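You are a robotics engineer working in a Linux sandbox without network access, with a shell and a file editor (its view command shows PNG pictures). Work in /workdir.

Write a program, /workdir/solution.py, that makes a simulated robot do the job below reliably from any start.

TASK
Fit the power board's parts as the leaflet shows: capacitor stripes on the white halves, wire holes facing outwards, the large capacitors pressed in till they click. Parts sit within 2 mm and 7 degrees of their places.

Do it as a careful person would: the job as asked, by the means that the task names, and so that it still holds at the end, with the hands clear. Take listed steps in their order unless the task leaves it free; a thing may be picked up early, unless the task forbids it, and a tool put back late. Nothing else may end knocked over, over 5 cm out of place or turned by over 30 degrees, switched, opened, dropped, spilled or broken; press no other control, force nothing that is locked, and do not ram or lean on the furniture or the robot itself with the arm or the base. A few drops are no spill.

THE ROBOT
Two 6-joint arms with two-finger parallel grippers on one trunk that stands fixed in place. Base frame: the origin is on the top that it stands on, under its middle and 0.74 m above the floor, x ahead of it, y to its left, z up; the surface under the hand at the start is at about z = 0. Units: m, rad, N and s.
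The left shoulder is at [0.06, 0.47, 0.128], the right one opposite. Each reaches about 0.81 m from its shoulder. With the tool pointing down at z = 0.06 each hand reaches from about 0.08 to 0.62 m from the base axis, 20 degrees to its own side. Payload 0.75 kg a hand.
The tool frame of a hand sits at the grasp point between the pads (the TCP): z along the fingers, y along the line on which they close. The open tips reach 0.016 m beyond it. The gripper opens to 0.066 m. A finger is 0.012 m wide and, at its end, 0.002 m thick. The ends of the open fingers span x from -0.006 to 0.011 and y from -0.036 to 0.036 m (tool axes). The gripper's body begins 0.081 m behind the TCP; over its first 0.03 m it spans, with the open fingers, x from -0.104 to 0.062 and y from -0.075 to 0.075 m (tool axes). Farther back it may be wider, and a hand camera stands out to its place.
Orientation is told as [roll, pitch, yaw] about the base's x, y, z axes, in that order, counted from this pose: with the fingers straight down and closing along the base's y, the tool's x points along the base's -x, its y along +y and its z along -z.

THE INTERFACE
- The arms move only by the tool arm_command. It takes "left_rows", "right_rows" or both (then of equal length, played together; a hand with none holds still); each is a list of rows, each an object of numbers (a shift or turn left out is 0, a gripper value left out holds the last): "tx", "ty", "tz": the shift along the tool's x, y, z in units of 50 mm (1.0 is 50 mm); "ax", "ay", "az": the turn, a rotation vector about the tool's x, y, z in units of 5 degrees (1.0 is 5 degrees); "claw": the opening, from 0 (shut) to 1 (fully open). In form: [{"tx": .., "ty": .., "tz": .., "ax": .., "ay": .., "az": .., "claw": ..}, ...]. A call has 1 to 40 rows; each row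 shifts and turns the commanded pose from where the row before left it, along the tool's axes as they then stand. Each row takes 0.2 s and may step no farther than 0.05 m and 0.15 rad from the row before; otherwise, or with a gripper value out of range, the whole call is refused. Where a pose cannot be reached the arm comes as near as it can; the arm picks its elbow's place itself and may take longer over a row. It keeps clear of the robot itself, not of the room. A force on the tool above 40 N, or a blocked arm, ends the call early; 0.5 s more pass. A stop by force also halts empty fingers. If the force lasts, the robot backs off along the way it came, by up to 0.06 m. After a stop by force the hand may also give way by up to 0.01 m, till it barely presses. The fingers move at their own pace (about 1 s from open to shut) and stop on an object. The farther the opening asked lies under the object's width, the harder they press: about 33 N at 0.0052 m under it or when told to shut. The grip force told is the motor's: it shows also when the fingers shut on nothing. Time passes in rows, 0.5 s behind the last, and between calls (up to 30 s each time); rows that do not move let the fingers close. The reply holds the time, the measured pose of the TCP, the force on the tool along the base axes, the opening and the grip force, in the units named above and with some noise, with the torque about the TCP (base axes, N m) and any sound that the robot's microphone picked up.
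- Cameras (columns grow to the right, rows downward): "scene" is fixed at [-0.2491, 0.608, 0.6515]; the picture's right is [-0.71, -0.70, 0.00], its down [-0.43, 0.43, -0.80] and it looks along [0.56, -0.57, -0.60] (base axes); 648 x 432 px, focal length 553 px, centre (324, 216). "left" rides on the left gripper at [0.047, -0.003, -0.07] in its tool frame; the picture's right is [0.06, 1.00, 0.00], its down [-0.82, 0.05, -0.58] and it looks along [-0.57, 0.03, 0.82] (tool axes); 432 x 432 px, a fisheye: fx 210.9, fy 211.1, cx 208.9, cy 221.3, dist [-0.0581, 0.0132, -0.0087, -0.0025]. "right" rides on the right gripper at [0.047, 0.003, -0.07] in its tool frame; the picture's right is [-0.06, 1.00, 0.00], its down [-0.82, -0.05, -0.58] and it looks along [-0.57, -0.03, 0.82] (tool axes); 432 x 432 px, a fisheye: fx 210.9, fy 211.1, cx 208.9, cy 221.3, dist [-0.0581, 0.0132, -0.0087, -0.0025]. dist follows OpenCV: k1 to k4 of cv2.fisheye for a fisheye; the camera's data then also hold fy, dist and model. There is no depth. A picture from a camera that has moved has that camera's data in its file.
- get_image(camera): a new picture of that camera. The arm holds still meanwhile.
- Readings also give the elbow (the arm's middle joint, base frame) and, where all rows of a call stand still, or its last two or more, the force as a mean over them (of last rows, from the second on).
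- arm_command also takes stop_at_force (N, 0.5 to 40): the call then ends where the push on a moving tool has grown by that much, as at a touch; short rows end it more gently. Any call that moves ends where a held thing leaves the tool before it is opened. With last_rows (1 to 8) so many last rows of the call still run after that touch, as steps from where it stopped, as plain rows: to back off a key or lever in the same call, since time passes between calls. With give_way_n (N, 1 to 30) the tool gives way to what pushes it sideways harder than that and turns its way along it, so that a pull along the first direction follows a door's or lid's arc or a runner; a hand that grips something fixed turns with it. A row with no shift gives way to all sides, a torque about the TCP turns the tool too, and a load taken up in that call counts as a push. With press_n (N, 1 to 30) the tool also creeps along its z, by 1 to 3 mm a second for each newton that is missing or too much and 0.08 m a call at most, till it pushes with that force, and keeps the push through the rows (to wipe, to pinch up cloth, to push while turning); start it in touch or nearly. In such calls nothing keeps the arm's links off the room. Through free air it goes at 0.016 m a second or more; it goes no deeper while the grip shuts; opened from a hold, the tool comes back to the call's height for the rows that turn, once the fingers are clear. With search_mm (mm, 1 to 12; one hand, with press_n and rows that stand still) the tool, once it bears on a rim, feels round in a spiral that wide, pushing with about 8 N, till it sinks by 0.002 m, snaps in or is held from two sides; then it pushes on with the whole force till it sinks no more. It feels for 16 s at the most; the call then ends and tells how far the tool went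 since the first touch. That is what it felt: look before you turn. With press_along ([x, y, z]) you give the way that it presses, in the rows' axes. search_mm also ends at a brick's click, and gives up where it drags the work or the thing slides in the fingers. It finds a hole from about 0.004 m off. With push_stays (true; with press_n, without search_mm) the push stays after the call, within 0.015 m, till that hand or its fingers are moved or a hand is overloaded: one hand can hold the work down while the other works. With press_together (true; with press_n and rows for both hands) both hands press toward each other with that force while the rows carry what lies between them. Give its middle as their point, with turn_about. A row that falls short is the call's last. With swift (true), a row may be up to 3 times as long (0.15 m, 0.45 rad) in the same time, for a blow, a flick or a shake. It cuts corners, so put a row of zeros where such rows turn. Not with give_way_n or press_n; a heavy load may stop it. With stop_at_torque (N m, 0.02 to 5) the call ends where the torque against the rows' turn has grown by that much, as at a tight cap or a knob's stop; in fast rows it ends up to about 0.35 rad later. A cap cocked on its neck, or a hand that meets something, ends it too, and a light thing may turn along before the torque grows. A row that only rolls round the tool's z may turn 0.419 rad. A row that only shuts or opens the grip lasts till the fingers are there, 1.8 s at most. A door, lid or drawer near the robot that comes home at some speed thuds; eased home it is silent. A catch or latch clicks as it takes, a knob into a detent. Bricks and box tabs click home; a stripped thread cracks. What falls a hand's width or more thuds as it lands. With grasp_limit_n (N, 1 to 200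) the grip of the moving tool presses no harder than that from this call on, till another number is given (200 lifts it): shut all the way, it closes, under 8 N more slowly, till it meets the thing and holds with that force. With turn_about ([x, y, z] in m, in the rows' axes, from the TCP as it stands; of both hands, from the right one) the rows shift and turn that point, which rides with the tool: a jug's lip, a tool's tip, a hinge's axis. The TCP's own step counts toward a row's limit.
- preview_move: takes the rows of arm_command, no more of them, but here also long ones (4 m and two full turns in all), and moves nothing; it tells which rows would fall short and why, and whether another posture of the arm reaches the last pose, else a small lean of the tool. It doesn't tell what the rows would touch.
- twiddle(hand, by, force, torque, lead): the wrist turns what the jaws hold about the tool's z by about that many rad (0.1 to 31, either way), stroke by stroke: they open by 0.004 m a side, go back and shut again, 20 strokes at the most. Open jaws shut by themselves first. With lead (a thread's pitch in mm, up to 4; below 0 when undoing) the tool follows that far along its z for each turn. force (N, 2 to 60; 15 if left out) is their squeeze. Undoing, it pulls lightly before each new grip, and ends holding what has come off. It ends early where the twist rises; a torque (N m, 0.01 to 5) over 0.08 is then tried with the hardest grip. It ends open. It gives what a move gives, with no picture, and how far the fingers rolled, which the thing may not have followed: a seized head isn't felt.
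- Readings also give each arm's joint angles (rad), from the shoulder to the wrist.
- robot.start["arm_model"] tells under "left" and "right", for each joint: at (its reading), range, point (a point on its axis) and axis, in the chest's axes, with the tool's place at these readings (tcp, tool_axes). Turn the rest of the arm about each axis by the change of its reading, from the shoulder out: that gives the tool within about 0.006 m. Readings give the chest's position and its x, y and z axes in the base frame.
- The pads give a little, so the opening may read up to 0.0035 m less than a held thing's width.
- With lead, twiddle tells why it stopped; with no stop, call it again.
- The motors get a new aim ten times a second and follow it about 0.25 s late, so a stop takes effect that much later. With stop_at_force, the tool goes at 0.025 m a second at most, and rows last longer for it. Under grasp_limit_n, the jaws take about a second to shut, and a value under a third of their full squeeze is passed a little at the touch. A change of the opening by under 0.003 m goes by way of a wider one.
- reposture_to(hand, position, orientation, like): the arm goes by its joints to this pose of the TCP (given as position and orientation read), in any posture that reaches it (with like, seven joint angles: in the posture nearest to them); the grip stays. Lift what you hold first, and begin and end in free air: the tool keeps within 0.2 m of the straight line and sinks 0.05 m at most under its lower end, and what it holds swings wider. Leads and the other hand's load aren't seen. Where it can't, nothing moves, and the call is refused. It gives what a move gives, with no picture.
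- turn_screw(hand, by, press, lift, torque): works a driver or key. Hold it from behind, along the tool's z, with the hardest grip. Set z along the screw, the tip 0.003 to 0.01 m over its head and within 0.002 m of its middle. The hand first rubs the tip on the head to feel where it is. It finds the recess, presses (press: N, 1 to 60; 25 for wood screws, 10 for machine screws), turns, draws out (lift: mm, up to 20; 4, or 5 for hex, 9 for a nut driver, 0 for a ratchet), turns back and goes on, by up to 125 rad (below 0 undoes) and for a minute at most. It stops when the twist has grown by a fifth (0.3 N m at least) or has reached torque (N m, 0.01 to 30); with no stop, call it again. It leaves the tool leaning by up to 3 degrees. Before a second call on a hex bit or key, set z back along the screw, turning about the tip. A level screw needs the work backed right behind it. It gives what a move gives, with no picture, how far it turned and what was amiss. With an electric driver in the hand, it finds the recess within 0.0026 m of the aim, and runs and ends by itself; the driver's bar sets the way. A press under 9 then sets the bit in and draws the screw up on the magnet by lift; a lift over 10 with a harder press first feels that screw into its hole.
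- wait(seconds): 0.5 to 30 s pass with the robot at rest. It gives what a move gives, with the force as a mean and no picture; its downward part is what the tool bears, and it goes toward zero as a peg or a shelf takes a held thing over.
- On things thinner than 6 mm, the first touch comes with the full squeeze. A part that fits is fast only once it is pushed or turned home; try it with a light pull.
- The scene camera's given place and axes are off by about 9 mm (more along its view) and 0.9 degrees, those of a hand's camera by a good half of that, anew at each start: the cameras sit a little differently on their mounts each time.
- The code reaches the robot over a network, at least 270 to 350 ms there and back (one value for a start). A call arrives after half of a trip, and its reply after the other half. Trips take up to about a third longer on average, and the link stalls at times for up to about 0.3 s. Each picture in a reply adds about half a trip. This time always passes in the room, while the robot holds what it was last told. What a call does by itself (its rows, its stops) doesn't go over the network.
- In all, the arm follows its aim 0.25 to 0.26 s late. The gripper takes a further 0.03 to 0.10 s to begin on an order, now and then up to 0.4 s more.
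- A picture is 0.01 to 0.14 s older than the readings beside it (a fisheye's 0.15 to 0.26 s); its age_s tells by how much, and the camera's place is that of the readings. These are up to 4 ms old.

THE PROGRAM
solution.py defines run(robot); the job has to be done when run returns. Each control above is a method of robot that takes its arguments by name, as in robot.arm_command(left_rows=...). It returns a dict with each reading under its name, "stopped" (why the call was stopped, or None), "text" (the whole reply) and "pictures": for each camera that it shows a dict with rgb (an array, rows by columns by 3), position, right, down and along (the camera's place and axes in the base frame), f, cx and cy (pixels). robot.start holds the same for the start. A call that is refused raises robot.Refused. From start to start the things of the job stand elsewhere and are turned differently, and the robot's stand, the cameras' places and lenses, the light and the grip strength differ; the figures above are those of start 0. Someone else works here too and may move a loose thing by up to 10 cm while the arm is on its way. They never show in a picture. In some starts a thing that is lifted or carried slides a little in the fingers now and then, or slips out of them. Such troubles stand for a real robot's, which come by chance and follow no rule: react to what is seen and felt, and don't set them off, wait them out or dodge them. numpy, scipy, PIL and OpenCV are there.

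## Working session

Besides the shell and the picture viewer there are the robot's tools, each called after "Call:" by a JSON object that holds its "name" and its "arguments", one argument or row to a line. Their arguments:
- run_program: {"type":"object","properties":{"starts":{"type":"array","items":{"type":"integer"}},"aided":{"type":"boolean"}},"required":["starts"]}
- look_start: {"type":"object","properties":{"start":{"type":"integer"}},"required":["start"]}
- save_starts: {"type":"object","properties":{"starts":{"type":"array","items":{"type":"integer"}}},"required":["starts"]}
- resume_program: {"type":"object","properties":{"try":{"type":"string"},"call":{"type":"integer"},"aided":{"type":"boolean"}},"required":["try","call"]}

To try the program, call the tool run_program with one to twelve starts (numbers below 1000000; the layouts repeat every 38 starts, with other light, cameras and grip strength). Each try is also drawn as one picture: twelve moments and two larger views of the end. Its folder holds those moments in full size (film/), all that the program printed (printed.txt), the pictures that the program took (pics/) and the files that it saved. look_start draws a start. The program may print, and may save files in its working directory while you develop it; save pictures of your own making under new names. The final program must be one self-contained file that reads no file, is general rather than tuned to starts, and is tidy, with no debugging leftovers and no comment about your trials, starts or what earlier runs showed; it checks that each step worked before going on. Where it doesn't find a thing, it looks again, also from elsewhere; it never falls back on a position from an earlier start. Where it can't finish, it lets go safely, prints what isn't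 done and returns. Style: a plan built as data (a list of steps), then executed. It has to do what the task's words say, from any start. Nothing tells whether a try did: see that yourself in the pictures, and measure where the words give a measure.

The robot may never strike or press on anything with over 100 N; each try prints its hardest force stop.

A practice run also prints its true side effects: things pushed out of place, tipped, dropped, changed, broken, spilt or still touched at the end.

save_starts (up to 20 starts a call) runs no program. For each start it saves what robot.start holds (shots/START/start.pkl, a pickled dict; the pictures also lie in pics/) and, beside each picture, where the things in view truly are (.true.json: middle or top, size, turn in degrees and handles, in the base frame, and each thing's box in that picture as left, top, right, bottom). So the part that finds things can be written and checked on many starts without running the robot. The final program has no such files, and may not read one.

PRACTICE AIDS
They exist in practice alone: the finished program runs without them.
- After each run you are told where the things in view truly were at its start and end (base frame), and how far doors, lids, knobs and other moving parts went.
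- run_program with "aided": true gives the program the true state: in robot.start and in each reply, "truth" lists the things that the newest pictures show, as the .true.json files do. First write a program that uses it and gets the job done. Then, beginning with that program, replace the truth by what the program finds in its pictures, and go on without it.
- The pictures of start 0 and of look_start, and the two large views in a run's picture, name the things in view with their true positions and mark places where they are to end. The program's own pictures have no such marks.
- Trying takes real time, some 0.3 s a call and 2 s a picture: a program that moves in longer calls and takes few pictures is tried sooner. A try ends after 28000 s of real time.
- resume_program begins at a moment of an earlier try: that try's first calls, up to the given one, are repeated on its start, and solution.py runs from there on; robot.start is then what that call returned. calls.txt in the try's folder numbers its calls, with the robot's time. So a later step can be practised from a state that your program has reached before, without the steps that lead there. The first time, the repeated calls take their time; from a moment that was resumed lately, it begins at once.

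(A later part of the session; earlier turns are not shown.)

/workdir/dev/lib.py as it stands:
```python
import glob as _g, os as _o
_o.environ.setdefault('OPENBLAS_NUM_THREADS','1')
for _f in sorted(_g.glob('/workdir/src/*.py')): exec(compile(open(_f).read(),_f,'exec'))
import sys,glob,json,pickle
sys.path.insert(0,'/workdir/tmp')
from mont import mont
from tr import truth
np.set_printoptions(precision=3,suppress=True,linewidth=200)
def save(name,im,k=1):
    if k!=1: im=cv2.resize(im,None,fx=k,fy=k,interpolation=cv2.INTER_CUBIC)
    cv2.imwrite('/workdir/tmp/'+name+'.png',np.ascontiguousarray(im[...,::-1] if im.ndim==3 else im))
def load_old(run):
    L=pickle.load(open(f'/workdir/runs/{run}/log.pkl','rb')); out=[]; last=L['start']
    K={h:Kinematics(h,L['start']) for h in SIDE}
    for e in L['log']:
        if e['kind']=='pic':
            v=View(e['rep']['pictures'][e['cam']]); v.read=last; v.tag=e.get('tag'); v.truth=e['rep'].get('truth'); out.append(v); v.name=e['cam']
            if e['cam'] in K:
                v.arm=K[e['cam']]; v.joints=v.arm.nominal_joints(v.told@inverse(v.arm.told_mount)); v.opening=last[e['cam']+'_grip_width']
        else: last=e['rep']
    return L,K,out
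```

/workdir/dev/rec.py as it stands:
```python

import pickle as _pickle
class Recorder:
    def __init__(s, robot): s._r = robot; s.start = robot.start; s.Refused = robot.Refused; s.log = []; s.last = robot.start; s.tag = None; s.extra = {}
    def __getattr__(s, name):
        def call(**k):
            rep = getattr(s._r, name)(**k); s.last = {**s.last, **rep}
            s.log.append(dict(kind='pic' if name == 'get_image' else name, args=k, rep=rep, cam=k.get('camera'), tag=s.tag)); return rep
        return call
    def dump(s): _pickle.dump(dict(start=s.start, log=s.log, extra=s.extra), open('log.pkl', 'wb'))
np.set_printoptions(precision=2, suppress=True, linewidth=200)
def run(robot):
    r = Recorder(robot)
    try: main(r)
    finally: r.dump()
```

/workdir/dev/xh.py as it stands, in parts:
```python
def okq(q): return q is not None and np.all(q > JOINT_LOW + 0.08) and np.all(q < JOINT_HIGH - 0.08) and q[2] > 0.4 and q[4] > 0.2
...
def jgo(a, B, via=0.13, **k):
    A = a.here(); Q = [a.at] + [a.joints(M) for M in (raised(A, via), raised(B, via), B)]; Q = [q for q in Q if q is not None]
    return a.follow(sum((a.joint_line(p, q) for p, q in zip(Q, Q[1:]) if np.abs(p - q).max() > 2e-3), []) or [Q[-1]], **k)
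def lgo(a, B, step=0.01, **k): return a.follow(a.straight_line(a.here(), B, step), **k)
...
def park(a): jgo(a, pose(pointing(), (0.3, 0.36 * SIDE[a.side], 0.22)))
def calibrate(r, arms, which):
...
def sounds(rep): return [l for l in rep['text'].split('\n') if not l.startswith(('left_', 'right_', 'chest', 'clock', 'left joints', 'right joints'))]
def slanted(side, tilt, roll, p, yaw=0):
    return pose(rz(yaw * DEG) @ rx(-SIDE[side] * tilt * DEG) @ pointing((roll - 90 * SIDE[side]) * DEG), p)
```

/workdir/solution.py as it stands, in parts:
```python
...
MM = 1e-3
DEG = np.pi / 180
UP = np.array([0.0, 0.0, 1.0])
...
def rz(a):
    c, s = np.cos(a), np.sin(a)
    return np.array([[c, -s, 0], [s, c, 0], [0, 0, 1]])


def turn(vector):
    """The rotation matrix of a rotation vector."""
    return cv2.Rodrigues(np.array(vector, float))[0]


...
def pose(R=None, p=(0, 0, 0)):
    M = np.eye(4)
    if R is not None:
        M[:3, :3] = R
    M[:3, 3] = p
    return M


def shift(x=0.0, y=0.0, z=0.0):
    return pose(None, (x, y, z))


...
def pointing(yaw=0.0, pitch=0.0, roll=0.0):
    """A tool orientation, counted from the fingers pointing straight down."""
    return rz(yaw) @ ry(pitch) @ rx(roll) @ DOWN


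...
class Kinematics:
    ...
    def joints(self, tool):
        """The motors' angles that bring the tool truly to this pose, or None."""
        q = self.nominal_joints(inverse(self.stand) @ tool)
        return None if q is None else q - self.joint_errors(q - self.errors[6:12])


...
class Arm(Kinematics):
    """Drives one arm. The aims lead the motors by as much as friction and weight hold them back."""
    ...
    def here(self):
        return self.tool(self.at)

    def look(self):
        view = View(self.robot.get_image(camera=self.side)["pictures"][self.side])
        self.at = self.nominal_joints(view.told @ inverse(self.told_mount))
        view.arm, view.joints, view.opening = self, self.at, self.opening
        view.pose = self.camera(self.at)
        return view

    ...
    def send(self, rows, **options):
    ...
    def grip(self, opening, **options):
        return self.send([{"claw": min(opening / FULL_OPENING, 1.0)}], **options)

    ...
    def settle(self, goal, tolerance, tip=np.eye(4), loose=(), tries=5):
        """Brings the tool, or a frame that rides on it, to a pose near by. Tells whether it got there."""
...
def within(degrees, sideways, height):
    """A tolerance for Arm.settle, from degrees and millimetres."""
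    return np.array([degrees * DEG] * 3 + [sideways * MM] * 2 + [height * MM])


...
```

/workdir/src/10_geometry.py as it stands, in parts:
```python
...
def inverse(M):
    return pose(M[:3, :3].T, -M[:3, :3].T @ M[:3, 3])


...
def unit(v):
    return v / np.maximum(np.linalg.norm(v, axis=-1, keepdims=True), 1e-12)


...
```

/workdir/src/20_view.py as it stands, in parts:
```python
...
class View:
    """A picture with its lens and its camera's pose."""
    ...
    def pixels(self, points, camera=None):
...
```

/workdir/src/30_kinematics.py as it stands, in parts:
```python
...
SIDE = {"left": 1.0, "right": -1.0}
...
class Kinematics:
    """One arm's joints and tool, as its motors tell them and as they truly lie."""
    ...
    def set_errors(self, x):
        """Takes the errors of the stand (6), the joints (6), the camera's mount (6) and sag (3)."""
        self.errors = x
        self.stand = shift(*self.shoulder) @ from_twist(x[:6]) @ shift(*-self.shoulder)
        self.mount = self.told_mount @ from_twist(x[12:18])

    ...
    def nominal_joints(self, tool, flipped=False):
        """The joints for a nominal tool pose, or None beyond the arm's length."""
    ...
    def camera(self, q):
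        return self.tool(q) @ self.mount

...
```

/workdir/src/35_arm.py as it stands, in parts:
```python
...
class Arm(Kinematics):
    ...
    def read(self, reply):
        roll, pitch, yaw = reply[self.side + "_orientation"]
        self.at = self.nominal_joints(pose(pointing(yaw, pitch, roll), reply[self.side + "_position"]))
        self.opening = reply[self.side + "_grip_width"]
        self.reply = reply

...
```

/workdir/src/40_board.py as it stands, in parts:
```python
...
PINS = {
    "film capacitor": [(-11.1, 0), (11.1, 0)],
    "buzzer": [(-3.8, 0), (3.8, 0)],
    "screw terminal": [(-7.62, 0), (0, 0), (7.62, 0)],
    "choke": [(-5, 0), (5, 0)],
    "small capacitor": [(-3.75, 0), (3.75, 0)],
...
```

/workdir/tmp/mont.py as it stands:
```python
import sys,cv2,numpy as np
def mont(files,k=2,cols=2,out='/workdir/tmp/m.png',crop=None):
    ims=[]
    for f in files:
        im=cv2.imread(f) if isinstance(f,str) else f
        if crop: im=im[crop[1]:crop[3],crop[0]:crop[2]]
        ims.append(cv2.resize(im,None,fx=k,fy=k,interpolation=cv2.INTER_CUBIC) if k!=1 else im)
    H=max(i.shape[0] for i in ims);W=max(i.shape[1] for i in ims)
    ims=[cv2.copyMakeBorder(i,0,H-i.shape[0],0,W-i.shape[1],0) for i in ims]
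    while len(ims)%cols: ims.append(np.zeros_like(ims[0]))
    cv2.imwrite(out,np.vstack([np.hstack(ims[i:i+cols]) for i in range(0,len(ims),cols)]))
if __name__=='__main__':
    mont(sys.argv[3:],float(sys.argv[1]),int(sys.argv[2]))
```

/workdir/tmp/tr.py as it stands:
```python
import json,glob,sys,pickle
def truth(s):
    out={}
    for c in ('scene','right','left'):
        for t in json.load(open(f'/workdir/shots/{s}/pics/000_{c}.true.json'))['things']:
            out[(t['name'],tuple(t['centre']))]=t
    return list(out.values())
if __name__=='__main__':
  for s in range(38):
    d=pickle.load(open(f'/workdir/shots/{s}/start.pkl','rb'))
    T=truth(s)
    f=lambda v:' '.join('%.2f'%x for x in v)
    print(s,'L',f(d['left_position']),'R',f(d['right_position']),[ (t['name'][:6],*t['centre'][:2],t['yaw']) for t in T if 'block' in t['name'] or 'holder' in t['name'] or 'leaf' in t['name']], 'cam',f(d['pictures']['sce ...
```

```bash
cd /workdir; cut -c1-250 runs/011_start0/printed.txt | head -42; grep -n "" runs/011_start0/calls.txt | cut -c1-200 | sed -n '60,100p'
```

```text
buzzer grasp err [ 2.63 -0.9   3.43 -0.65 -0.45 -2.94] False [ 1.65 -2.85  6.46 -1.09 -0.37 -2.94] 6.2 s
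  width 0.0 [('narr', [0.325, -0.215, 0.006], -90.0, 0)]
  lift 3.3 [0.312, -0.173, 0.009] 90 [('narr', [0.325, -0.214, 0.006], -90.0, 0)] [6.6, -1.1, 5.1] []
  lift 4.1 [0.312, -0.173, 0.009] 90 [('narr', [0.325, -0.214, 0.006], -90.0, 0)] [-1.1, -2.2, -0.7] []
  lift 6.2 [0.312, -0.173, 0.009] 90 [('narr', [0.325, -0.214, 0.006], -90.0, 0)] [-0.2, 1.5, -3.7] []
  lift 12.5 [0.312, -0.173, 0.009] 90 [('narr', [0.325, -0.214, 0.006], -90.0, 0)] [0.6, 0.2, -3.8] []
  set down {'name': 'buzzer', 'centre': [0.312, -0.173, 0.009], 'size': [0.018, 0.018, 0.02], 'yaw': -26.0, 'tilt': 90, 'foot_top_z': [-0.002, 0.019]}
heat sink grasp err [ 6.1   3.24 -2.09  0.94  1.26 -0.11] True [-6.9   1.33  8.83  0.17 -0.03 -1.06] 2.5 s
  width 0.011 []
  lift 5.0 [0.167, -0.29, 0.026] 2 [] [-0.4, 0.6, -4.6] []
  lift 8.8 [0.167, -0.29, 0.03] 2 [] [0.6, 0.2, -4.5] []
  lift 14.2 [0.166, -0.29, 0.035] 3 [] [0.7, 0.0, -5.1] []
  lift 21.8 [0.166, -0.291, 0.043] 3 [] [0.7, 0.5, -4.7] []
  held [ -7.9    2.95 -19.53   4.47   2.57  -1.22] 8
   [0 0] hover [ 0.28  0.44 13.15] True [0.16 0.35 9.94] end [-0.87  0.87  6.34 -0.09  0.06 -0.17] 8.6 s []
   [1.3 0. ] hover [ 3.25 -0.53  8.57] False [1.95 0.68 9.52] end [ 2.52 -0.79  6.66 -0.32 -0.11 -0.05] 9.4 s []
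   [0.7 1.1] hover [ 0.09  1.47 11.73] True [-0.09  1.88 12.42] end [ 1.53  1.71  6.5  -0.48 -0.63  0.08] 5.7 s []
   [-0.6  1.1] hover [ 1.03  1.83 10.84] False [-1.42  1.19 11.09] end [-0.88  0.06  6.63 -0.5   0.3   0.52] 9.6 s []
   [-1.3  0. ] hover [-0.56  0.47 12.74] False [-3.3   1.78 15.17] end [-0.01 -0.17  6.71 -0.31 -0.69 -0.04] 9.3 s []
   [-0.7 -1.1] hover [ 0.79 -2.76 11.27] True [-0.77 -0.36 11.3 ] end [ 1.01 -1.59  6.47  0.15 -0.34 -0.17] 8.1 s []
   [ 0.7 -1.1] hover [ 0.75 -2.82 11.34] True [-0.04 -0.57 13.5 ] end [ 1.37 -0.8   6.79 -0.08 -0.5   0.36] 8.2 s []
   [2.5 0. ] hover [ 2.77  0.41 11.65] True [ 2.57  0.61 11.5 ] end [2.66 0.54 6.82 0.02 0.31 0.05] 8.3 s []
   [2.  1.5] hover [ 4.14  1.31 10.62] False [ 0.78  3.33 15.45] end [ 1.69  2.88  6.94 -0.09 -0.   -0.91] 9.2 s []
   [0.8 2.4] hover [ 1.81  2.93 12.24] False [-0.04  2.22 15.11] end [ 0.73  0.64  7.1  -0.77 -0.51  0.25] 9.2 s []
   [-0.8  2.4] hover [ 0.7   1.5  11.64] False [-1.42  2.36 11.88] end [ 0.28  1.52  6.84  0.02  0.01 -0.34] 9.3 s []
   [-2.   1.5] hover [-0.5   1.94 10.95] False [-3.55  2.22 15.09] end [-2.4   0.62  6.97 -0.49 -0.23 -0.21] 9.3 s []
   [-2.5  0. ] hover [-1.76 -1.69 12.55] True [-3.25  1.22 13.09] end [-1.78  0.55  7.06  0.55 -0.29 -0.56] 9.2 s []
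   [-2.  -1.5] hover [ 0.77 -2.01  9.59] False [-2.26 -0.1  12.41] end [-1.06 -0.52  7.07 -0.32 -0.24 -0.73] 9.2 s []
   [-0.8 -2.4] hover [-0.01 -1.28 11.62] True [-1.58 -1.51 12.6 ] end [-1.28 -1.25  7.23  0.08  0.19  0.57] 7.1 s []
   [ 0.8 -2.4] hover [ 0.97 -1.58 11.83] False [ 0.62 -0.92 12.1 ] end [ 1.33 -1.46  7.15  0.15 -0.1   0.17] 9.4 s []
   [ 2.  -1.5] hover [ 1.4   0.06 13.63] False [ 0.66 -0.55 16.1 ] end [ 2.1  -1.89  7.   -0.89 -0.42 -0.45] 9.2 s []
large capacitor grasp err [-0.52 -1.78 -0.7   0.43 -0.53 -1.1 ] True [ 1.45 -1.7  -0.51  0.47 -0.33  0.29] 1.2 s
  width 0.0235 [('wide', [0.332, 0.258, 0.006], -90.0, 0)]
  lift 0.1 [0.312, 0.257, 0.033] 1 [('wide', [0.332, 0.257, 0.008], -90.0, 1)] [1.6, -2.8, -11.2] []
  lift 3.7 [0.312, 0.256, 0.036] 1 [('wide', [0.332, 0.257, 0.011], -89.0, 2)] [4.2, -4.9, -10.4] []
  lift 9.1 [0.312, 0.257, 0.041] 1 [('wide', [0.332, 0.258, 0.015], -88.0, 4)] [2.5, -3.3, -11.4] []
  lift 16.7 [0.311, 0.257, 0.048] 1 [('wide', [0.33, 0.258, 0.021], -87.0, 7)] [3.1, -1.9, -11.5] []
  BLOCK LIFTED
large capacitor grasp err [-1.02 -3.86 -3.71 -1.38  1.28  0.21] True [ 3.75 10.19  2.17  0.32  0.55  0.43] 2.5 s
  width 0.0235 [('wide', [0.33, 0.261, 0.006], -87.0, 0)]
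  lift 3.8 [0.21, 0.179, 0.031] 0 [('wide', [0.329, 0.261, 0.007], -87.0, 1)] [-0.3, -1.1, -8.8] []
  lift 6.7 [0.21, 0.18, 0.034] 1 [('wide', [0.329, 0.262, 0.009], -88.0, 1)] [2.8, -0.4, -8.2] []
60:60 122.3 s arm_command
61:61 124.3 s arm_command
62:62 124.6 s get_image
63:63 128.4 s arm_command
64:64 134.5 s arm_command
65:65 136.5 s arm_command
66:66 136.8 s get_image
67:67 145.4 s arm_command
68:68 147.0 s arm_command
69:69 147.4 s get_image
70:70 148.9 s arm_command
71:71 150.7 s arm_command
72:72 151.0 s get_image
73:73 153.0 s arm_command
74:74 158.9 s arm_command
75:75 160.5 s arm_command
76:76 162.5 s arm_command
77:77 162.9 s get_image
78:78 166.7 s arm_command
79:79 168.1 s arm_command
80:80 168.4 s get_image
81:81 168.9 s get_image
82:82 170.8 s arm_command
83:83 175.3 s arm_command
84:84 183.5 s arm_command
85:85 185.8 s arm_command
86:86 187.4 s arm_command
87:87 189.5 s arm_command
88:88 189.8 s get_image
89:89 192.8 s wait
90:90 196.6 s arm_command
91:91 196.9 s get_image
92:92 198.9 s arm_command
93:93 200.1 s arm_command
94:94 201.4 s arm_command
95:95 203.0 s arm_command
96:96 204.0 s arm_command
97:97 205.3 s arm_command
98:98 206.5 s arm_command
99:99 207.9 s arm_command
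100:100 208.2 s get_image
```

View /workdir/runs/011_start0/film.png

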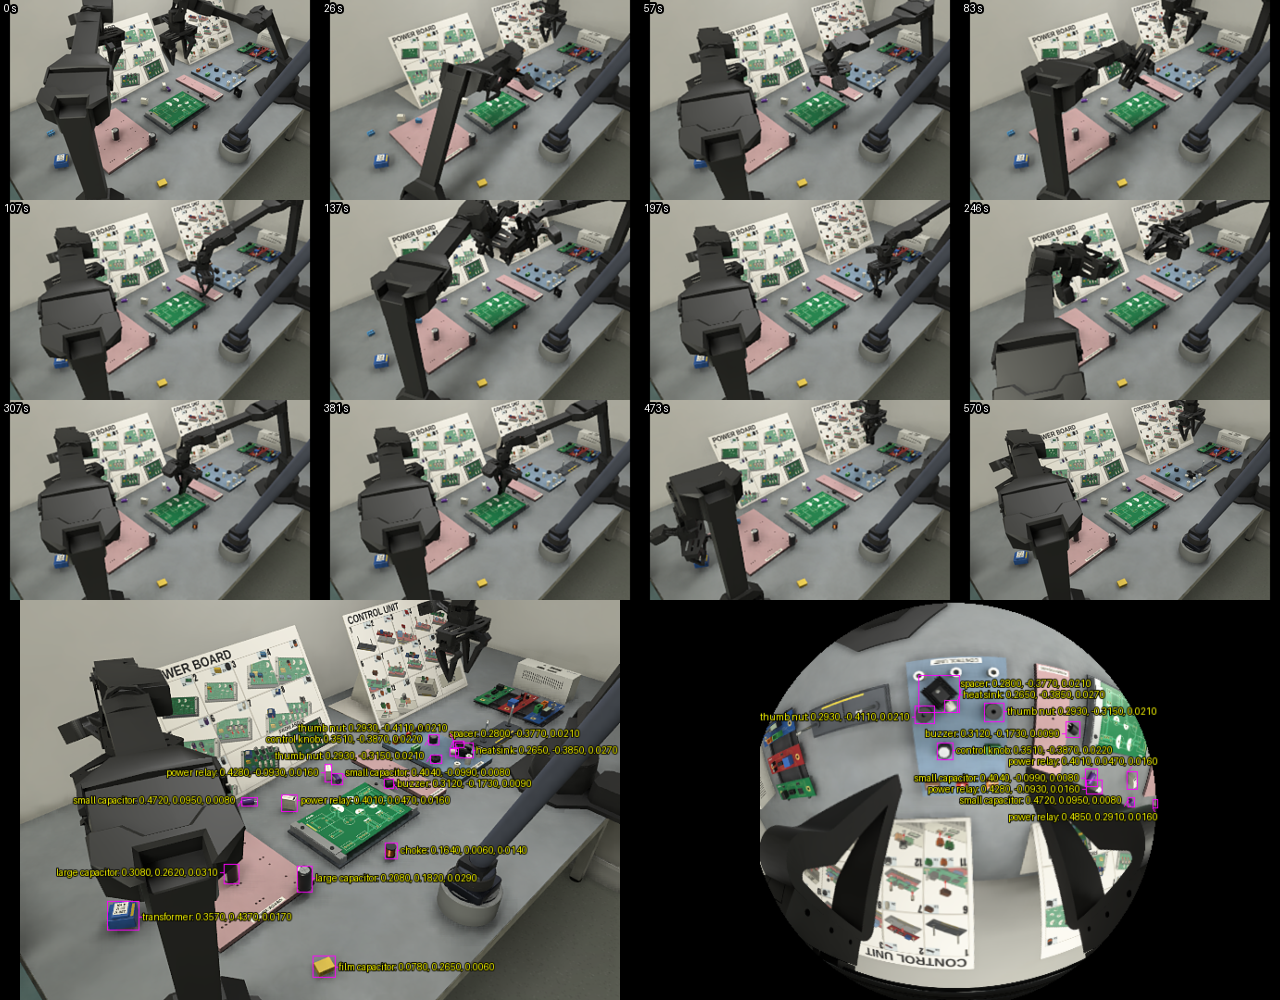

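```bash
cd /workdir; cat >> dev/lib.py <<'E'
def load(run):
    L=pickle.load(open(f'/workdir/runs/{run}/log.pkl','rb')); out=[]; last=L['start']
    K={h:Kinematics(h,L['start']) for h in SIDE}
    for h in K:
        if 'errors' in L['extra']: K[h].set_errors(L['extra']['errors'][h])
    for i,e in enumerate(L['log']):
        if e['kind']=='pic':
            v=View(e['rep']['pictures'][e['cam']]); v.read=last; v.tag=e.get('tag'); v.truth=e['rep'].get('truth'); out.append(v); v.name=e['cam']; v.call=i+1; v.hands=e.get('hands')
            if e['cam'] in K:
                v.arm=K[e['cam']]; v.joints=v.arm.nominal_joints(v.told@inverse(v.arm.told_mount)); v.opening=last[e['cam']+'_grip_width']; v.pose=v.arm.camera(v.joints)
        else: last=e['rep']
    return L,K,out
def gam(im,g=0.6): return np.clip((im/255.)**g*255,0,255).astype(np.uint8)
def crop(v,c,half=0.035,n=300,camera=None):
    M=v.pose if camera is None else camera
    c=np.array(c,float); z=unit(c-M[:3,3]); x=unit(M[:3,0]-z*(z@M[:3,0])); y=np.cross(z,x)
    a,b=np.meshgrid(*[np.linspace(-half,half,n)]*2)
    uv=v.pixels(c+a[...,None]*x+b[...,None]*y,M).astype(np.float32)
    return cv2.remap(v.rgb,uv[...,0],uv[...,1],cv2.INTER_CUBIC)
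def sheet(ims,cols,k=1): mont([np.ascontiguousarray(i[...,::-1]) for i in ims],k,cols)
E
cat > dev/t.py <<'E'
exec(open('/workdir/dev/lib.py').read())
L,K,V=load('011_start0')
for i,e in enumerate(L['log']):
    r=e['rep']
    if e['kind']!='pic' and (r['stopped'] or i>268 and i<282): print(i+1,r['clock'],e['tag'],r['left_grip_width'],r['left_position'],r['stopped'],[l for l in r['text'].split('\n') if 'sound' in l])
ims=[v.rgb[60:330,80:350] for v in V if v.tag and v.tag[1] in('heat sink',)]+[v.rgb[60:330,80:350] for v in V if v.tag and v.tag[1] in('transformer','buzzer') and v.tag[0] in('pre','held')]
print([v.tag for v in V if v.tag and v.tag[1] in('heat sink',)])
sheet([gam(i,.7) for i in ims],5,1.3)
E
python dev/t.py
```

```text
270 477.1 ('pre', 'transformer') 0.0345 [0.3472, 0.4395, 0.0465] None []
271 478.5 ('pre', 'transformer') 0.0345 [0.3472, 0.4392, 0.0541] None []
273 482.4 ('inspect', 'transformer') 0.0345 [0.3477, 0.4394, 0.0554] None []
274 485.0 ('inspect', 'transformer') 0.0 [0.3768, 0.2744, 0.1838] stopped in row 10 (left hand): the held thing left the tool; the commanded pose is now the measured one []
275 486.1 ('inspect', 'transformer') 0.0 [0.3761, 0.2753, 0.1827] None []
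276 487.5 ('inspect', 'transformer') 0.0 [0.376, 0.2753, 0.1823] None []
278 491.4 ('inspect', 'transformer') 0.0 [0.2269, 0.0032, 0.3059] None []
279 493.4 ('inspect', 'transformer') 0.0 [0.2272, 0.0029, 0.3063] None []
281 495.1 ('inspect', 'transformer') 0.0 [0.2259, 0.0031, 0.3073] None []
282 497.0 ('inspect', 'transformer') 0.0 [0.2257, 0.0032, 0.3073] None []
[('pre', 'heat sink'), ('held', 'heat sink'), ('inspect', 'heat sink'), ('inspect', 'heat sink'), ('inspect', 'heat sink'), ('inspect', 'heat sink'), ('inspect', 'heat sink'), ('inspect', 'heat sink'), ('hover', 'heat sink')]
```

View /workdir/tmp/m.png

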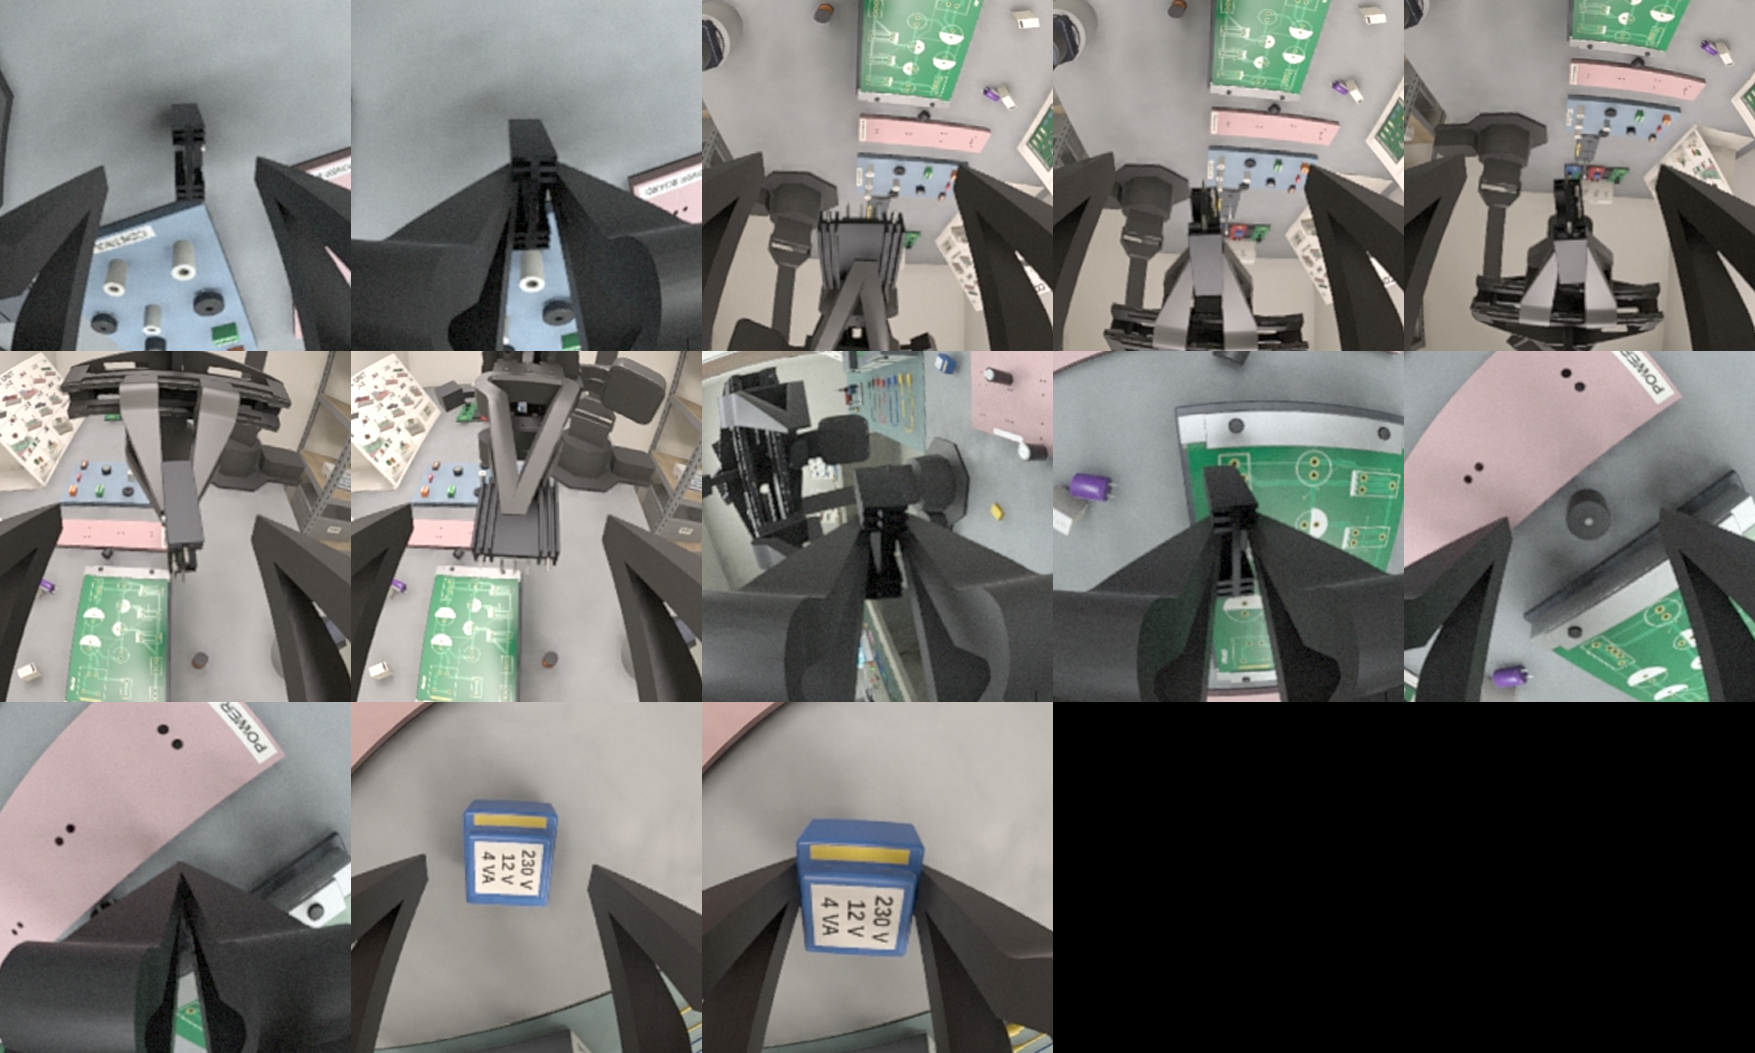

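```bash
cd /workdir; cat > dev/t.py <<'E'
exec(open('/workdir/dev/lib.py').read())
L=pickle.load(open('/workdir/runs/011_start0/log.pkl','rb')); M=L['extra']['moves']
f=lambda v:' '.join('%5.1f'%x for x in v*1e3)
big=[m for m in M if m[7].get('free',True) and np.abs(m[3][-1]-m[1]).max()>0.15]
for h in SIDE:
    B=[m for m in big if m[0]==h]; Q=np.array([m[5] for m in B]); E=np.array([m[5]-m[4] for m in B]); S=np.array([np.sign(m[3][-1]-(m[3][-2] if len(m[3])>1 else m[1]))*(abs(m[3][-1]-m[1])>0.03) for m in B]); Ld=np.array([Kinematics.load(q) for q in Q])
    for j in range(6):
        ok=S[:,j]!=0; l=Ld[:,{1:0,2:1,4:2}[j]] if j in(1,2,4) else 0*Q[:,0]; A=np.c_[-S[:,j],np.ones(len(S)),l][ok]; b=E[ok,j]*1e3
        x=np.linalg.lstsq(A,b,rcond=None)[0]; print(h,'J%d n=%d F %.1f const %.1f slope %.1f rms %.1f'%(j+1,ok.sum(),*x,np.std(A@x-b)))
S=[m for m in M if m[0]=='right'][-75:-45]
for m in S: print(len(m[3]),'ask',f(m[3][-1]-m[1]),'| got',f(m[5]-m[1]),'| lead',f(m[4]-m[5]))
import collections
c=collections.Counter(); n=0
for s in range(38):
    T=truth(s); k=0
    for t in T:
        if t['name'] in PINS and t.get('tilt',0)<5 and 0.004<t['foot_top_z'][0]<0.0095: c[t['name']]+=1; k+=1
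    n+=k>0
print(c,n)
E
python dev/t.py
```

```text
left J1 n=33 F 2.9 const 1.1 slope 0.0 rms 17.6
left J2 n=34 F 9.7 const 39.1 slope -23.9 rms 32.4
left J3 n=38 F 4.3 const -3.7 slope 5.9 rms 18.4
left J4 n=29 F 8.7 const 2.8 slope 0.0 rms 11.7
left J5 n=43 F 12.7 const -14.0 slope 17.4 rms 23.9
left J6 n=43 F -80.2 const -65.8 slope 0.0 rms 911.0
right J1 n=31 F 1.9 const 1.4 slope 0.0 rms 3.7
right J2 n=34 F 10.4 const 10.0 slope 8.1 rms 5.4
right J3 n=35 F 8.0 const -3.3 slope 14.5 rms 6.9
right J4 n=21 F 3.3 const -3.6 slope 0.0 rms 7.0
right J5 n=33 F 3.9 const -1.2 slope -3.5 rms 5.8
right J6 n=36 F 1.7 const 0.5 slope 0.0 rms 6.5
1 ask   0.0   0.0   0.0   0.0  -8.1  -3.0 | got  -0.2  -1.8   1.8   0.3  -2.3  -1.2 | lead  -6.2 -37.6  -1.3   4.6  -2.4 -10.6
1 ask   0.0   0.0   0.0   0.0  -8.0   0.0 | got  -0.7   0.0  -1.4   0.4  -4.5  -1.7 | lead  -5.5 -37.7   0.2   4.2  -3.1  -8.9
4 ask   0.0  23.3   0.0   0.0   0.0   0.0 | got  -2.1   7.5   4.5   4.4  -9.3  -5.5 | lead  -3.4  -2.8  -4.3  -0.2   6.2  -3.4
1 ask  -0.4  -1.0 -15.1  -2.8  20.8   1.4 | got   0.4  -6.4  -3.1  -7.4  10.7   0.9 | lead  -3.8 -37.0 -19.9   1.0  14.7  -3.3
1 ask   0.0   0.0   0.0   2.9 -10.0   0.0 | got   0.1  -1.2  -3.9   1.9  -9.6  -1.3 | lead  -3.8 -35.8 -16.0   6.6   3.3  -1.9
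1 ask   0.0   0.0   0.0   0.0   4.4   5.2 | got  -2.5  -0.3  -1.4   5.0   3.9   1.6 | lead  -1.4 -35.5 -14.6   1.6  10.0   0.1
1 ask   0.0   0.0   0.0   0.0   0.0   6.9 | got  -0.4  -1.3  -0.7   0.0   2.0  -0.5 | lead  -1.0 -34.2 -13.9   1.6   8.0   5.7
1 ask   0.0   0.0   0.0   0.0   0.0   4.6 | got  -0.4  -0.2  -1.4   0.7   0.8  -0.6 | lead  -0.6 -33.9 -12.5   1.0   7.2   7.3
1 ask   0.0   0.0   0.0   0.0   0.0   7.9 | got   0.5  -1.7  -2.2  -1.3   2.1   7.0 | lead  -1.1 -32.3 -10.3   2.3   5.1   5.5
4 ask   0.0  31.8   0.0   0.0   0.0   0.0 | got  -0.2  22.0  -5.3  -0.3   2.9   7.8 | lead  -0.9  -6.1  -5.0   2.6   2.2  -2.2
1 ask   2.0  -7.0  -5.0  -1.4  10.9 -13.5 | got   0.3  -6.0  -9.2  -0.9  16.5 -11.8 | lead   0.2 -40.8  -9.7  -1.3   4.2  -2.6
1 ask   0.0   0.0   0.0   2.9  -5.8  -4.2 | got   0.7  -1.8  -1.4   4.7  -4.8  -0.8 | lead  -0.5 -39.0  -8.3   4.1  -0.1  -5.2
1 ask   0.0   0.0   0.0  -3.3   0.0   0.0 | got   1.0  -1.7   1.1  -2.0  -2.0  -3.2 | lead  -1.5 -37.2  -9.4  -3.3   1.9  -1.9
1 ask   0.0   0.0   0.0  -3.5   0.0   7.7 | got  -0.6  -0.4  -1.3  -7.3   1.0  11.0 | lead  -0.9 -36.8  -8.1   1.2   0.9  -0.8
1 ask   0.0   0.0   0.0   5.1   0.0   0.0 | got   0.5  -0.2  -0.4   6.0  -4.0   0.4 | lead  -1.4 -36.7  -7.6   5.3   4.8  -1.2
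1 ask   0.0   0.0   0.0   0.0   6.7 -12.4 | got   0.7  -0.9  -0.1   1.2  10.0  -7.0 | lead  -2.1 -35.8  -7.5   4.1   3.1 -10.6
4 ask   0.0  31.0   0.0   0.0   0.0   0.0 | got   0.2  19.3  -2.8   3.6   2.8  -8.1 | lead  -2.3  -4.7  -4.7   0.5   0.2  -2.5
1 ask   1.0 -11.3   2.6  -6.7  -6.2   7.8 | got   2.8 -14.7   7.8  -8.8  -7.4   5.0 | lead  -2.3 -36.9  -0.9   1.0  -0.0   0.9
1 ask   0.0   0.0   0.0   0.0 -10.3   3.0 | got   0.4  -1.9   2.5  -1.0  -9.7   1.0 | lead  -2.7 -35.0  -3.4   2.0  -1.2   1.5
1 ask   0.0   0.0   0.0   0.0  -3.5   3.1 | got  -0.1  -0.7   0.6  -0.4  -8.3   8.3 | lead  -2.6 -34.3  -4.0   2.4   3.9  -4.7
1 ask   0.0   0.0   0.0   0.0   4.0  -4.2 | got  -0.1   0.2  -0.7   2.1   1.4  -9.0 | lead  -2.5 -34.5  -3.3   0.3  10.1  -3.3
1 ask   0.0   0.0   0.0   0.0   3.5   0.0 | got  -0.1  -1.0   0.8   0.0   0.1  -1.1 | lead  -2.4 -33.5  -4.2   0.3  12.2  -2.3
1 ask   0.0   0.0   0.0   0.0   0.0  10.0 | got   0.3  -0.1   1.5   0.4   1.5   3.1 | lead  -2.7 -33.5  -5.6  -0.1  10.8   7.2
4 ask   0.0  23.9   0.0   0.0   0.0   0.0 | got  -0.9  10.1   1.5   0.7   1.3   7.8 | lead  -1.8  -1.0  -7.2  -0.8   9.4  -0.6
1 ask   1.9  -1.6 -14.1   0.4  16.0  -4.3 | got   1.3  -0.0 -14.6  -2.2  17.9  -2.4 | lead  -0.9 -40.1 -13.9   1.4   8.6  -4.2
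1 ask   0.0   0.0   0.0   3.7  -6.7   0.0 | got   0.7  -1.6  -2.4   3.7  -0.9  -0.6 | lead  -1.6 -38.5 -11.5   6.9  -2.2  -3.6
1 ask   0.0   0.0   0.0   0.0  -2.7  -3.6 | got   0.9   0.0  -2.9   0.6   2.1   0.7 | lead  -2.5 -38.6  -8.6   6.3  -4.1  -7.5
1 ask   0.0   0.0   0.0  -3.9   0.0  -4.1 | got   0.3  -3.9   2.2  -1.8  -8.2  -3.8 | lead  -2.8 -34.7 -10.8  -2.1   4.0  -5.6
1 ask   0.0   0.0   0.0  -2.7   4.4   4.5 | got  -0.4  -0.1  -1.6  -5.9   4.3   8.5 | lead  -2.4 -34.7  -9.2   2.0   4.3  -3.4
1 ask   0.0   0.0   0.0   4.0   0.0   0.0 | got  -0.0  -0.9   0.3   6.8   0.2  -0.5 | lead  -2.3 -33.7  -9.5   4.6   4.2  -3.0
Counter({'large capacitor': 14, 'power relay': 6, 'buzzer': 5, 'small capacitor': 4, 'screw terminal': 3, 'film capacitor': 3, 'heat sink': 2, 'choke': 2, 'transformer': 2}) 25
```

```bash
cd /workdir; cat > dev/t.py <<'E'
exec(open('/workdir/dev/lib.py').read())
rows=[]
for s in range(38):
    T=truth(s); B=[t for t in T if 'parts block' in t['name']]
    for t in T:
        if t['name'] in PINS and t.get('tilt',0)<5 and 0.004<t['foot_top_z'][0]<0.0095:
            b=min(B,key=lambda b:np.linalg.norm(np.array(b['centre'])-t['centre'])); rows.append((t['name'],s,b['name'][:4],t['centre'][:2],np.round((np.array(t['centre'])-b['centre'])[:2],3).tolist(),t['yaw'],t['foot_top_z'][0]))
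for r in sorted(rows): print(*r)
A=[t for s in range(38) for t in truth(s)]
for n in sorted({t['name'] for t in A if t['name'] not in PINS}):
    X=[t for t in A if t['name']==n]; c=np.array([t['centre']+[t['yaw']] for t in X]); print(n,len(X),X[0]['size'],c.min(0),c.max(0))
E
python dev/t.py
```

```text
Traceback (most recent call last):
  File "/workdir/dev/t.py", line 7, in <module>
    b=min(B,key=lambda b:np.linalg.norm(np.array(b['centre'])-t['centre'])); rows.append((t['name'],s,b['name'][:4],t['centre'][:2],np.round((np.array(t['centre'])-b['centre'])[:2],3).tolist(),t['yaw'],t['foot_top_z'][0]))
ValueError: min() iterable argument is empty
```

```bash
cd /workdir; sed -i "s/B=\[t for t in T if 'parts block' in t\['name'\]\]/B=[t for t in T if 'parts block' in t['name']] or [dict(name='?',centre=[0,0,0])]/" dev/t.py; python dev/t.py
```

```text
buzzer 6 ? [0.342, -0.271] [0.342, -0.271] 4.0 0.006
buzzer 19 ? [0.344, -0.239] [0.344, -0.239] -66.0 0.007
buzzer 20 narr [0.281, -0.104] [0.053, 0.014] 178.0 0.006
buzzer 30 wide [0.266, -0.243] [-0.066, -0.501] -151.0 0.006
buzzer 37 wide [0.307, -0.212] [-0.025, -0.47] -150.0 0.006
choke 24 ? [0.198, 0.27] [0.198, 0.27] 150.0 0.007
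choke 32 wide [0.24, 0.211] [-0.052, -0.071] -125.0 0.007
film capacitor 4 ? [0.24, 0.324] [0.24, 0.324] 78.0 0.006
film capacitor 6 ? [0.455, 0.29] [0.455, 0.29] 119.0 0.006
film capacitor 13 narr [0.389, 0.301] [0.064, 0.466] -165.0 0.007
heat sink 4 ? [0.274, -0.236] [0.274, -0.236] 6.0 0.006
heat sink 35 ? [0.405, -0.184] [0.405, -0.184] -29.0 0.006
large capacitor 0 wide [0.209, 0.181] [-0.123, -0.077] 27.0 0.005
large capacitor 0 wide [0.312, 0.257] [-0.02, -0.001] 82.0 0.007
large capacitor 4 ? [0.37, 0.33] [0.37, 0.33] 26.0 0.007
large capacitor 6 ? [0.389, 0.214] [0.389, 0.214] 119.0 0.007
large capacitor 9 wide [0.445, 0.32] [0.113, 0.062] 34.0 0.007
large capacitor 11 narr [0.33, 0.18] [0.005, 0.395] -170.0 0.006
large capacitor 19 ? [0.237, 0.267] [0.237, 0.267] 42.0 0.007
large capacitor 20 narr [0.367, 0.362] [0.139, 0.48] 173.0 0.006
large capacitor 22 ? [0.258, 0.257] [0.258, 0.257] 61.0 0.007
large capacitor 28 ? [0.27, 0.333] [0.27, 0.333] 70.0 0.007
large capacitor 30 wide [0.225, 0.257] [-0.107, -0.001] 62.0 0.007
large capacitor 34 wide [0.364, 0.265] [0.082, 0.057] -30.0 0.007
large capacitor 36 ? [0.257, 0.278] [0.257, 0.278] -83.0 0.007
large capacitor 37 wide [0.445, 0.249] [0.113, -0.009] 135.0 0.007
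power relay 1 ? [0.259, -0.179] [0.259, -0.179] 113.0 0.007
power relay 2 ? [0.212, 0.34] [0.212, 0.34] 32.0 0.006
power relay 5 ? [0.316, -0.234] [0.316, -0.234] -127.0 0.007
power relay 9 wide [0.262, -0.191] [-0.07, -0.449] 152.0 0.007
power relay 12 ? [0.309, 0.302] [0.309, 0.302] 48.0 0.007
power relay 34 wide [0.126, -0.298] [-0.156, -0.506] -143.0 0.005
screw terminal 0 wide [0.423, 0.254] [0.091, -0.004] 36.0 0.007
screw terminal 14 ? [0.434, 0.33] [0.434, 0.33] 110.0 0.007
screw terminal 29 narr [0.209, 0.244] [-0.116, 0.409] -21.0 0.007
small capacitor 2 ? [0.217, 0.246] [0.217, 0.246] -160.0 0.007
small capacitor 5 ? [0.248, 0.321] [0.248, 0.321] 20.0 0.007
small capacitor 6 ? [0.282, 0.219] [0.282, 0.219] -179.0 0.006
small capacitor 15 wide [0.418, 0.25] [0.086, -0.008] -36.0 0.007
transformer 27 ? [0.153, 0.206] [0.153, 0.206] -118.0 0.005
transformer 29 narr [0.31, 0.375] [-0.015, 0.54] 0.0 0.006
blade fuse 3 [0.019, 0.005, 0.019] [  0.359  -0.413   0.017 -90.   ] [  0.409  -0.363   0.017 -90.   ]
clock module 14 [0.024, 0.014, 0.018] [  0.359  -0.461   0.017 -90.   ] [  0.409  -0.361   0.017 -90.   ]
control knob 9 [0.022, 0.022, 0.016] [  0.351  -0.387   0.022 -90.   ] [  0.351  -0.387   0.022 -90.   ]
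leaflet 8 [0.42, 0.193, 0.265] [  0.539  -0.51    0.133 -92.   ] [  0.603   0.014   0.133 -88.   ]
narrow parts block 11 [0.06, 0.23, 0.012] [  0.228  -0.216   0.006 -94.   ] [  0.325  -0.118   0.006 -88.   ]
power board holder 24 [0.24, 0.144, 0.028] [  0.225  -0.07    0.014 -90.   ] [  0.275   0.08    0.014 -90.   ]
wide parts block 12 [0.205, 0.245, 0.012] [  0.282   0.207   0.006 -90.   ] [  0.333   0.282   0.006 -90.   ]
```

```bash
cd /workdir/dev; cat > e6.py <<'E'
def main(r):
    arms = {h: Arm(h, r) for h in SIDE}; L, R = arms['left'], arms['right']
    has = lambda n, p: any(t['name'] == n and np.hypot(t['centre'][0] - p[0], t['centre'][1] - p[1]) < 0.003 for t in r.start['truth'])
    ALL = [[('screw terminal', (0.423, 0.254), 'pry'), ('large capacitor', (0.209, 0.181), 'hold'), ('large capacitor', (0.312, 0.257), 'pry')],
           [('power relay', (0.316, -0.234), 'pry'), ('small capacitor', (0.248, 0.321), 'pry')],
           [('buzzer', (0.342, -0.271), 'pry'), ('film capacitor', (0.455, 0.29), 'pry'), ('small capacitor', (0.282, 0.219), 'pry'), ('large capacitor', (0.389, 0.214), 'twist')],
           [('heat sink', (0.274, -0.236), 'pry'), ('film capacitor', (0.24, 0.324), 'pry'), ('large capacitor', (0.37, 0.33), 'pry')]]
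    jobs = [j for j in ALL if has(*j[0][:2])][0]
    if not any('holder' in t['name'] for t in r.start['truth']):
        for a in arms.values(): park(a)
        r.start['truth'] += [t for t in r.get_image(camera='scene')['truth'] if 'holder' in t['name']]
    C, W = calibrate(r, arms, ['left', 'right'])
    def true(name, near, src=None):
        t = min([t for t in (src or r.last['truth']) if t['name'] == name], key=lambda t: np.linalg.norm(np.array(t['centre'])[:2] - near[:2]))
        return W @ pose(rz(t['yaw'] * DEG), np.array(t['centre']) + [0, 0, 0.0055 - t['size'][2] / 2]), t
    def blocks(): return [(t['name'][:4], t['centre'], t['yaw'], t.get('tilt')) for t in r.last['truth'] if 'parts block' in t['name']]
    for name, near, how in jobs:
        a = L if near[1] > 0 else R; near = np.array(near)
        jgo(a, pose(pointing(), (*(near - [0.02, 0]), 0.13)), rest=1); r.tag = ('look', name); a.look(); a.read(r.wait(seconds=0.5))
        P, t = true(name, near); Hh = t['size'][2] - 0.0055
        def state(what): t = true(name, near)[1]; print('  ', what, t['centre'], t['yaw'], t.get('tilt'), blocks(), a.reply[a.side + '_contact_force'], a.reply[a.side + '_wrist_torque'], a.opening, sounds(a.reply))
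        gy = 90 if name == 'power relay' else 0
        opts = [pose(pointing((gy + k) * DEG), (0, 0, Hh + 0.016 - min(Hh - 0.004, 0.02))) for k in ((0, 180) if name != 'large capacitor' else range(0, 360, 90))]
        G = min([G for G in opts if okq(a.joints(P @ G))], key=lambda G: abs(a.joints(P @ G)[5] - 0.5)); T = P @ G
        jgo(a, shift(z=0.035) @ T, opening=0.045, rest=1); lgo(a, T, rest=1); a.settle(T, within(2, 1.2, 1.5), tries=2); a.grip(0); print(name, how); state('grasped')
        lgo(a, shift(z=0.016) @ T, step=0.003, free=False, rest=3); r.tag = ('lifted', name); a.look(); state('lifted')
        if any(b[1][2] > 0.007 for b in blocks()):
            if how == 'twist':
                for k in range(3):
                    a.send([{'az': x} for x in (1.5, -1.5, -1.5, 1.5) * 4]); state('twisted')
                for k in range(2):
                    a.send([{'ax': x} for x in (1, -1, -1, 1) * 4]); state('rocked')
            lgo(a, T, step=0.004, free=False)
            if how == 'hold':
                H = slanted('right', 35, 0, (near[0] + 0.055, near[1] - 0.005, 0.012), yaw=-18) @ shift(z=-0.016)
                print(R.joints(H)); jgo(R, shift(z=0.03) @ H, via=0, opening=0.0); lgo(R, shift(z=-0.012) @ H, step=0.005, free=False); print(R.reply['right_contact_force'], R.here()[:3, 3] - H[:3, 3])
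                for z in (3, 6, 9, 12, 16, 20, 25):
                    lgo(a, shift(z=z * MM) @ T, step=0.003, free=False, rest=2); state('pull %d %.1f' % (z, (a.here() - T)[2, 3] * 1e3))
                lgo(R, shift(z=0.04, y=-0.03) @ H); park(R)
            else:
                u = T[:3, 1] * np.sign(T[:3, 1] @ (np.array(min(blocks(), key=lambda b: abs(b[1][1] - near[1]))[1]) - P[:3, 3])); rim = P[:3, 3] + u * a.opening / 2
                for d in (6, 12, 18, 24, 30):
                    X = shift(*rim) @ pose(turn(np.cross(UP, u) * d * DEG)) @ shift(*-rim) @ T
                    if not okq(a.joints(X)): break
                    lgo(a, X, step=0.003, free=False, rest=2); state('pry %d' % d)
                a.look(); lgo(a, shift(z=0.016) @ a.here(), step=0.003, free=False, rest=3); state('lifted')
            if any(b[1][2] > 0.007 for b in blocks()):
                lgo(a, T, step=0.004, free=False); a.grip(0.045); lgo(a, shift(z=0.06) @ T); continue
        D = T.copy(); D[:2, 3] = (0.15, near[1] + 0.02); D[2, 3] -= 0.0065
        jgo(a, shift(z=0.02) @ D, via=0.1); lgo(a, D, step=0.004, rest=1); a.grip(0.045); lgo(a, shift(z=0.06) @ D); near = D[:2, 3]; a.look(); a.read(r.wait(seconds=1)); state('set down'); park(a)
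E
cat ../src/*.py rec.py xh.py e6.py > ../solution.py; python -c "import ast;ast.parse(open('../solution.py').read())"
```

```text
(no output)
```

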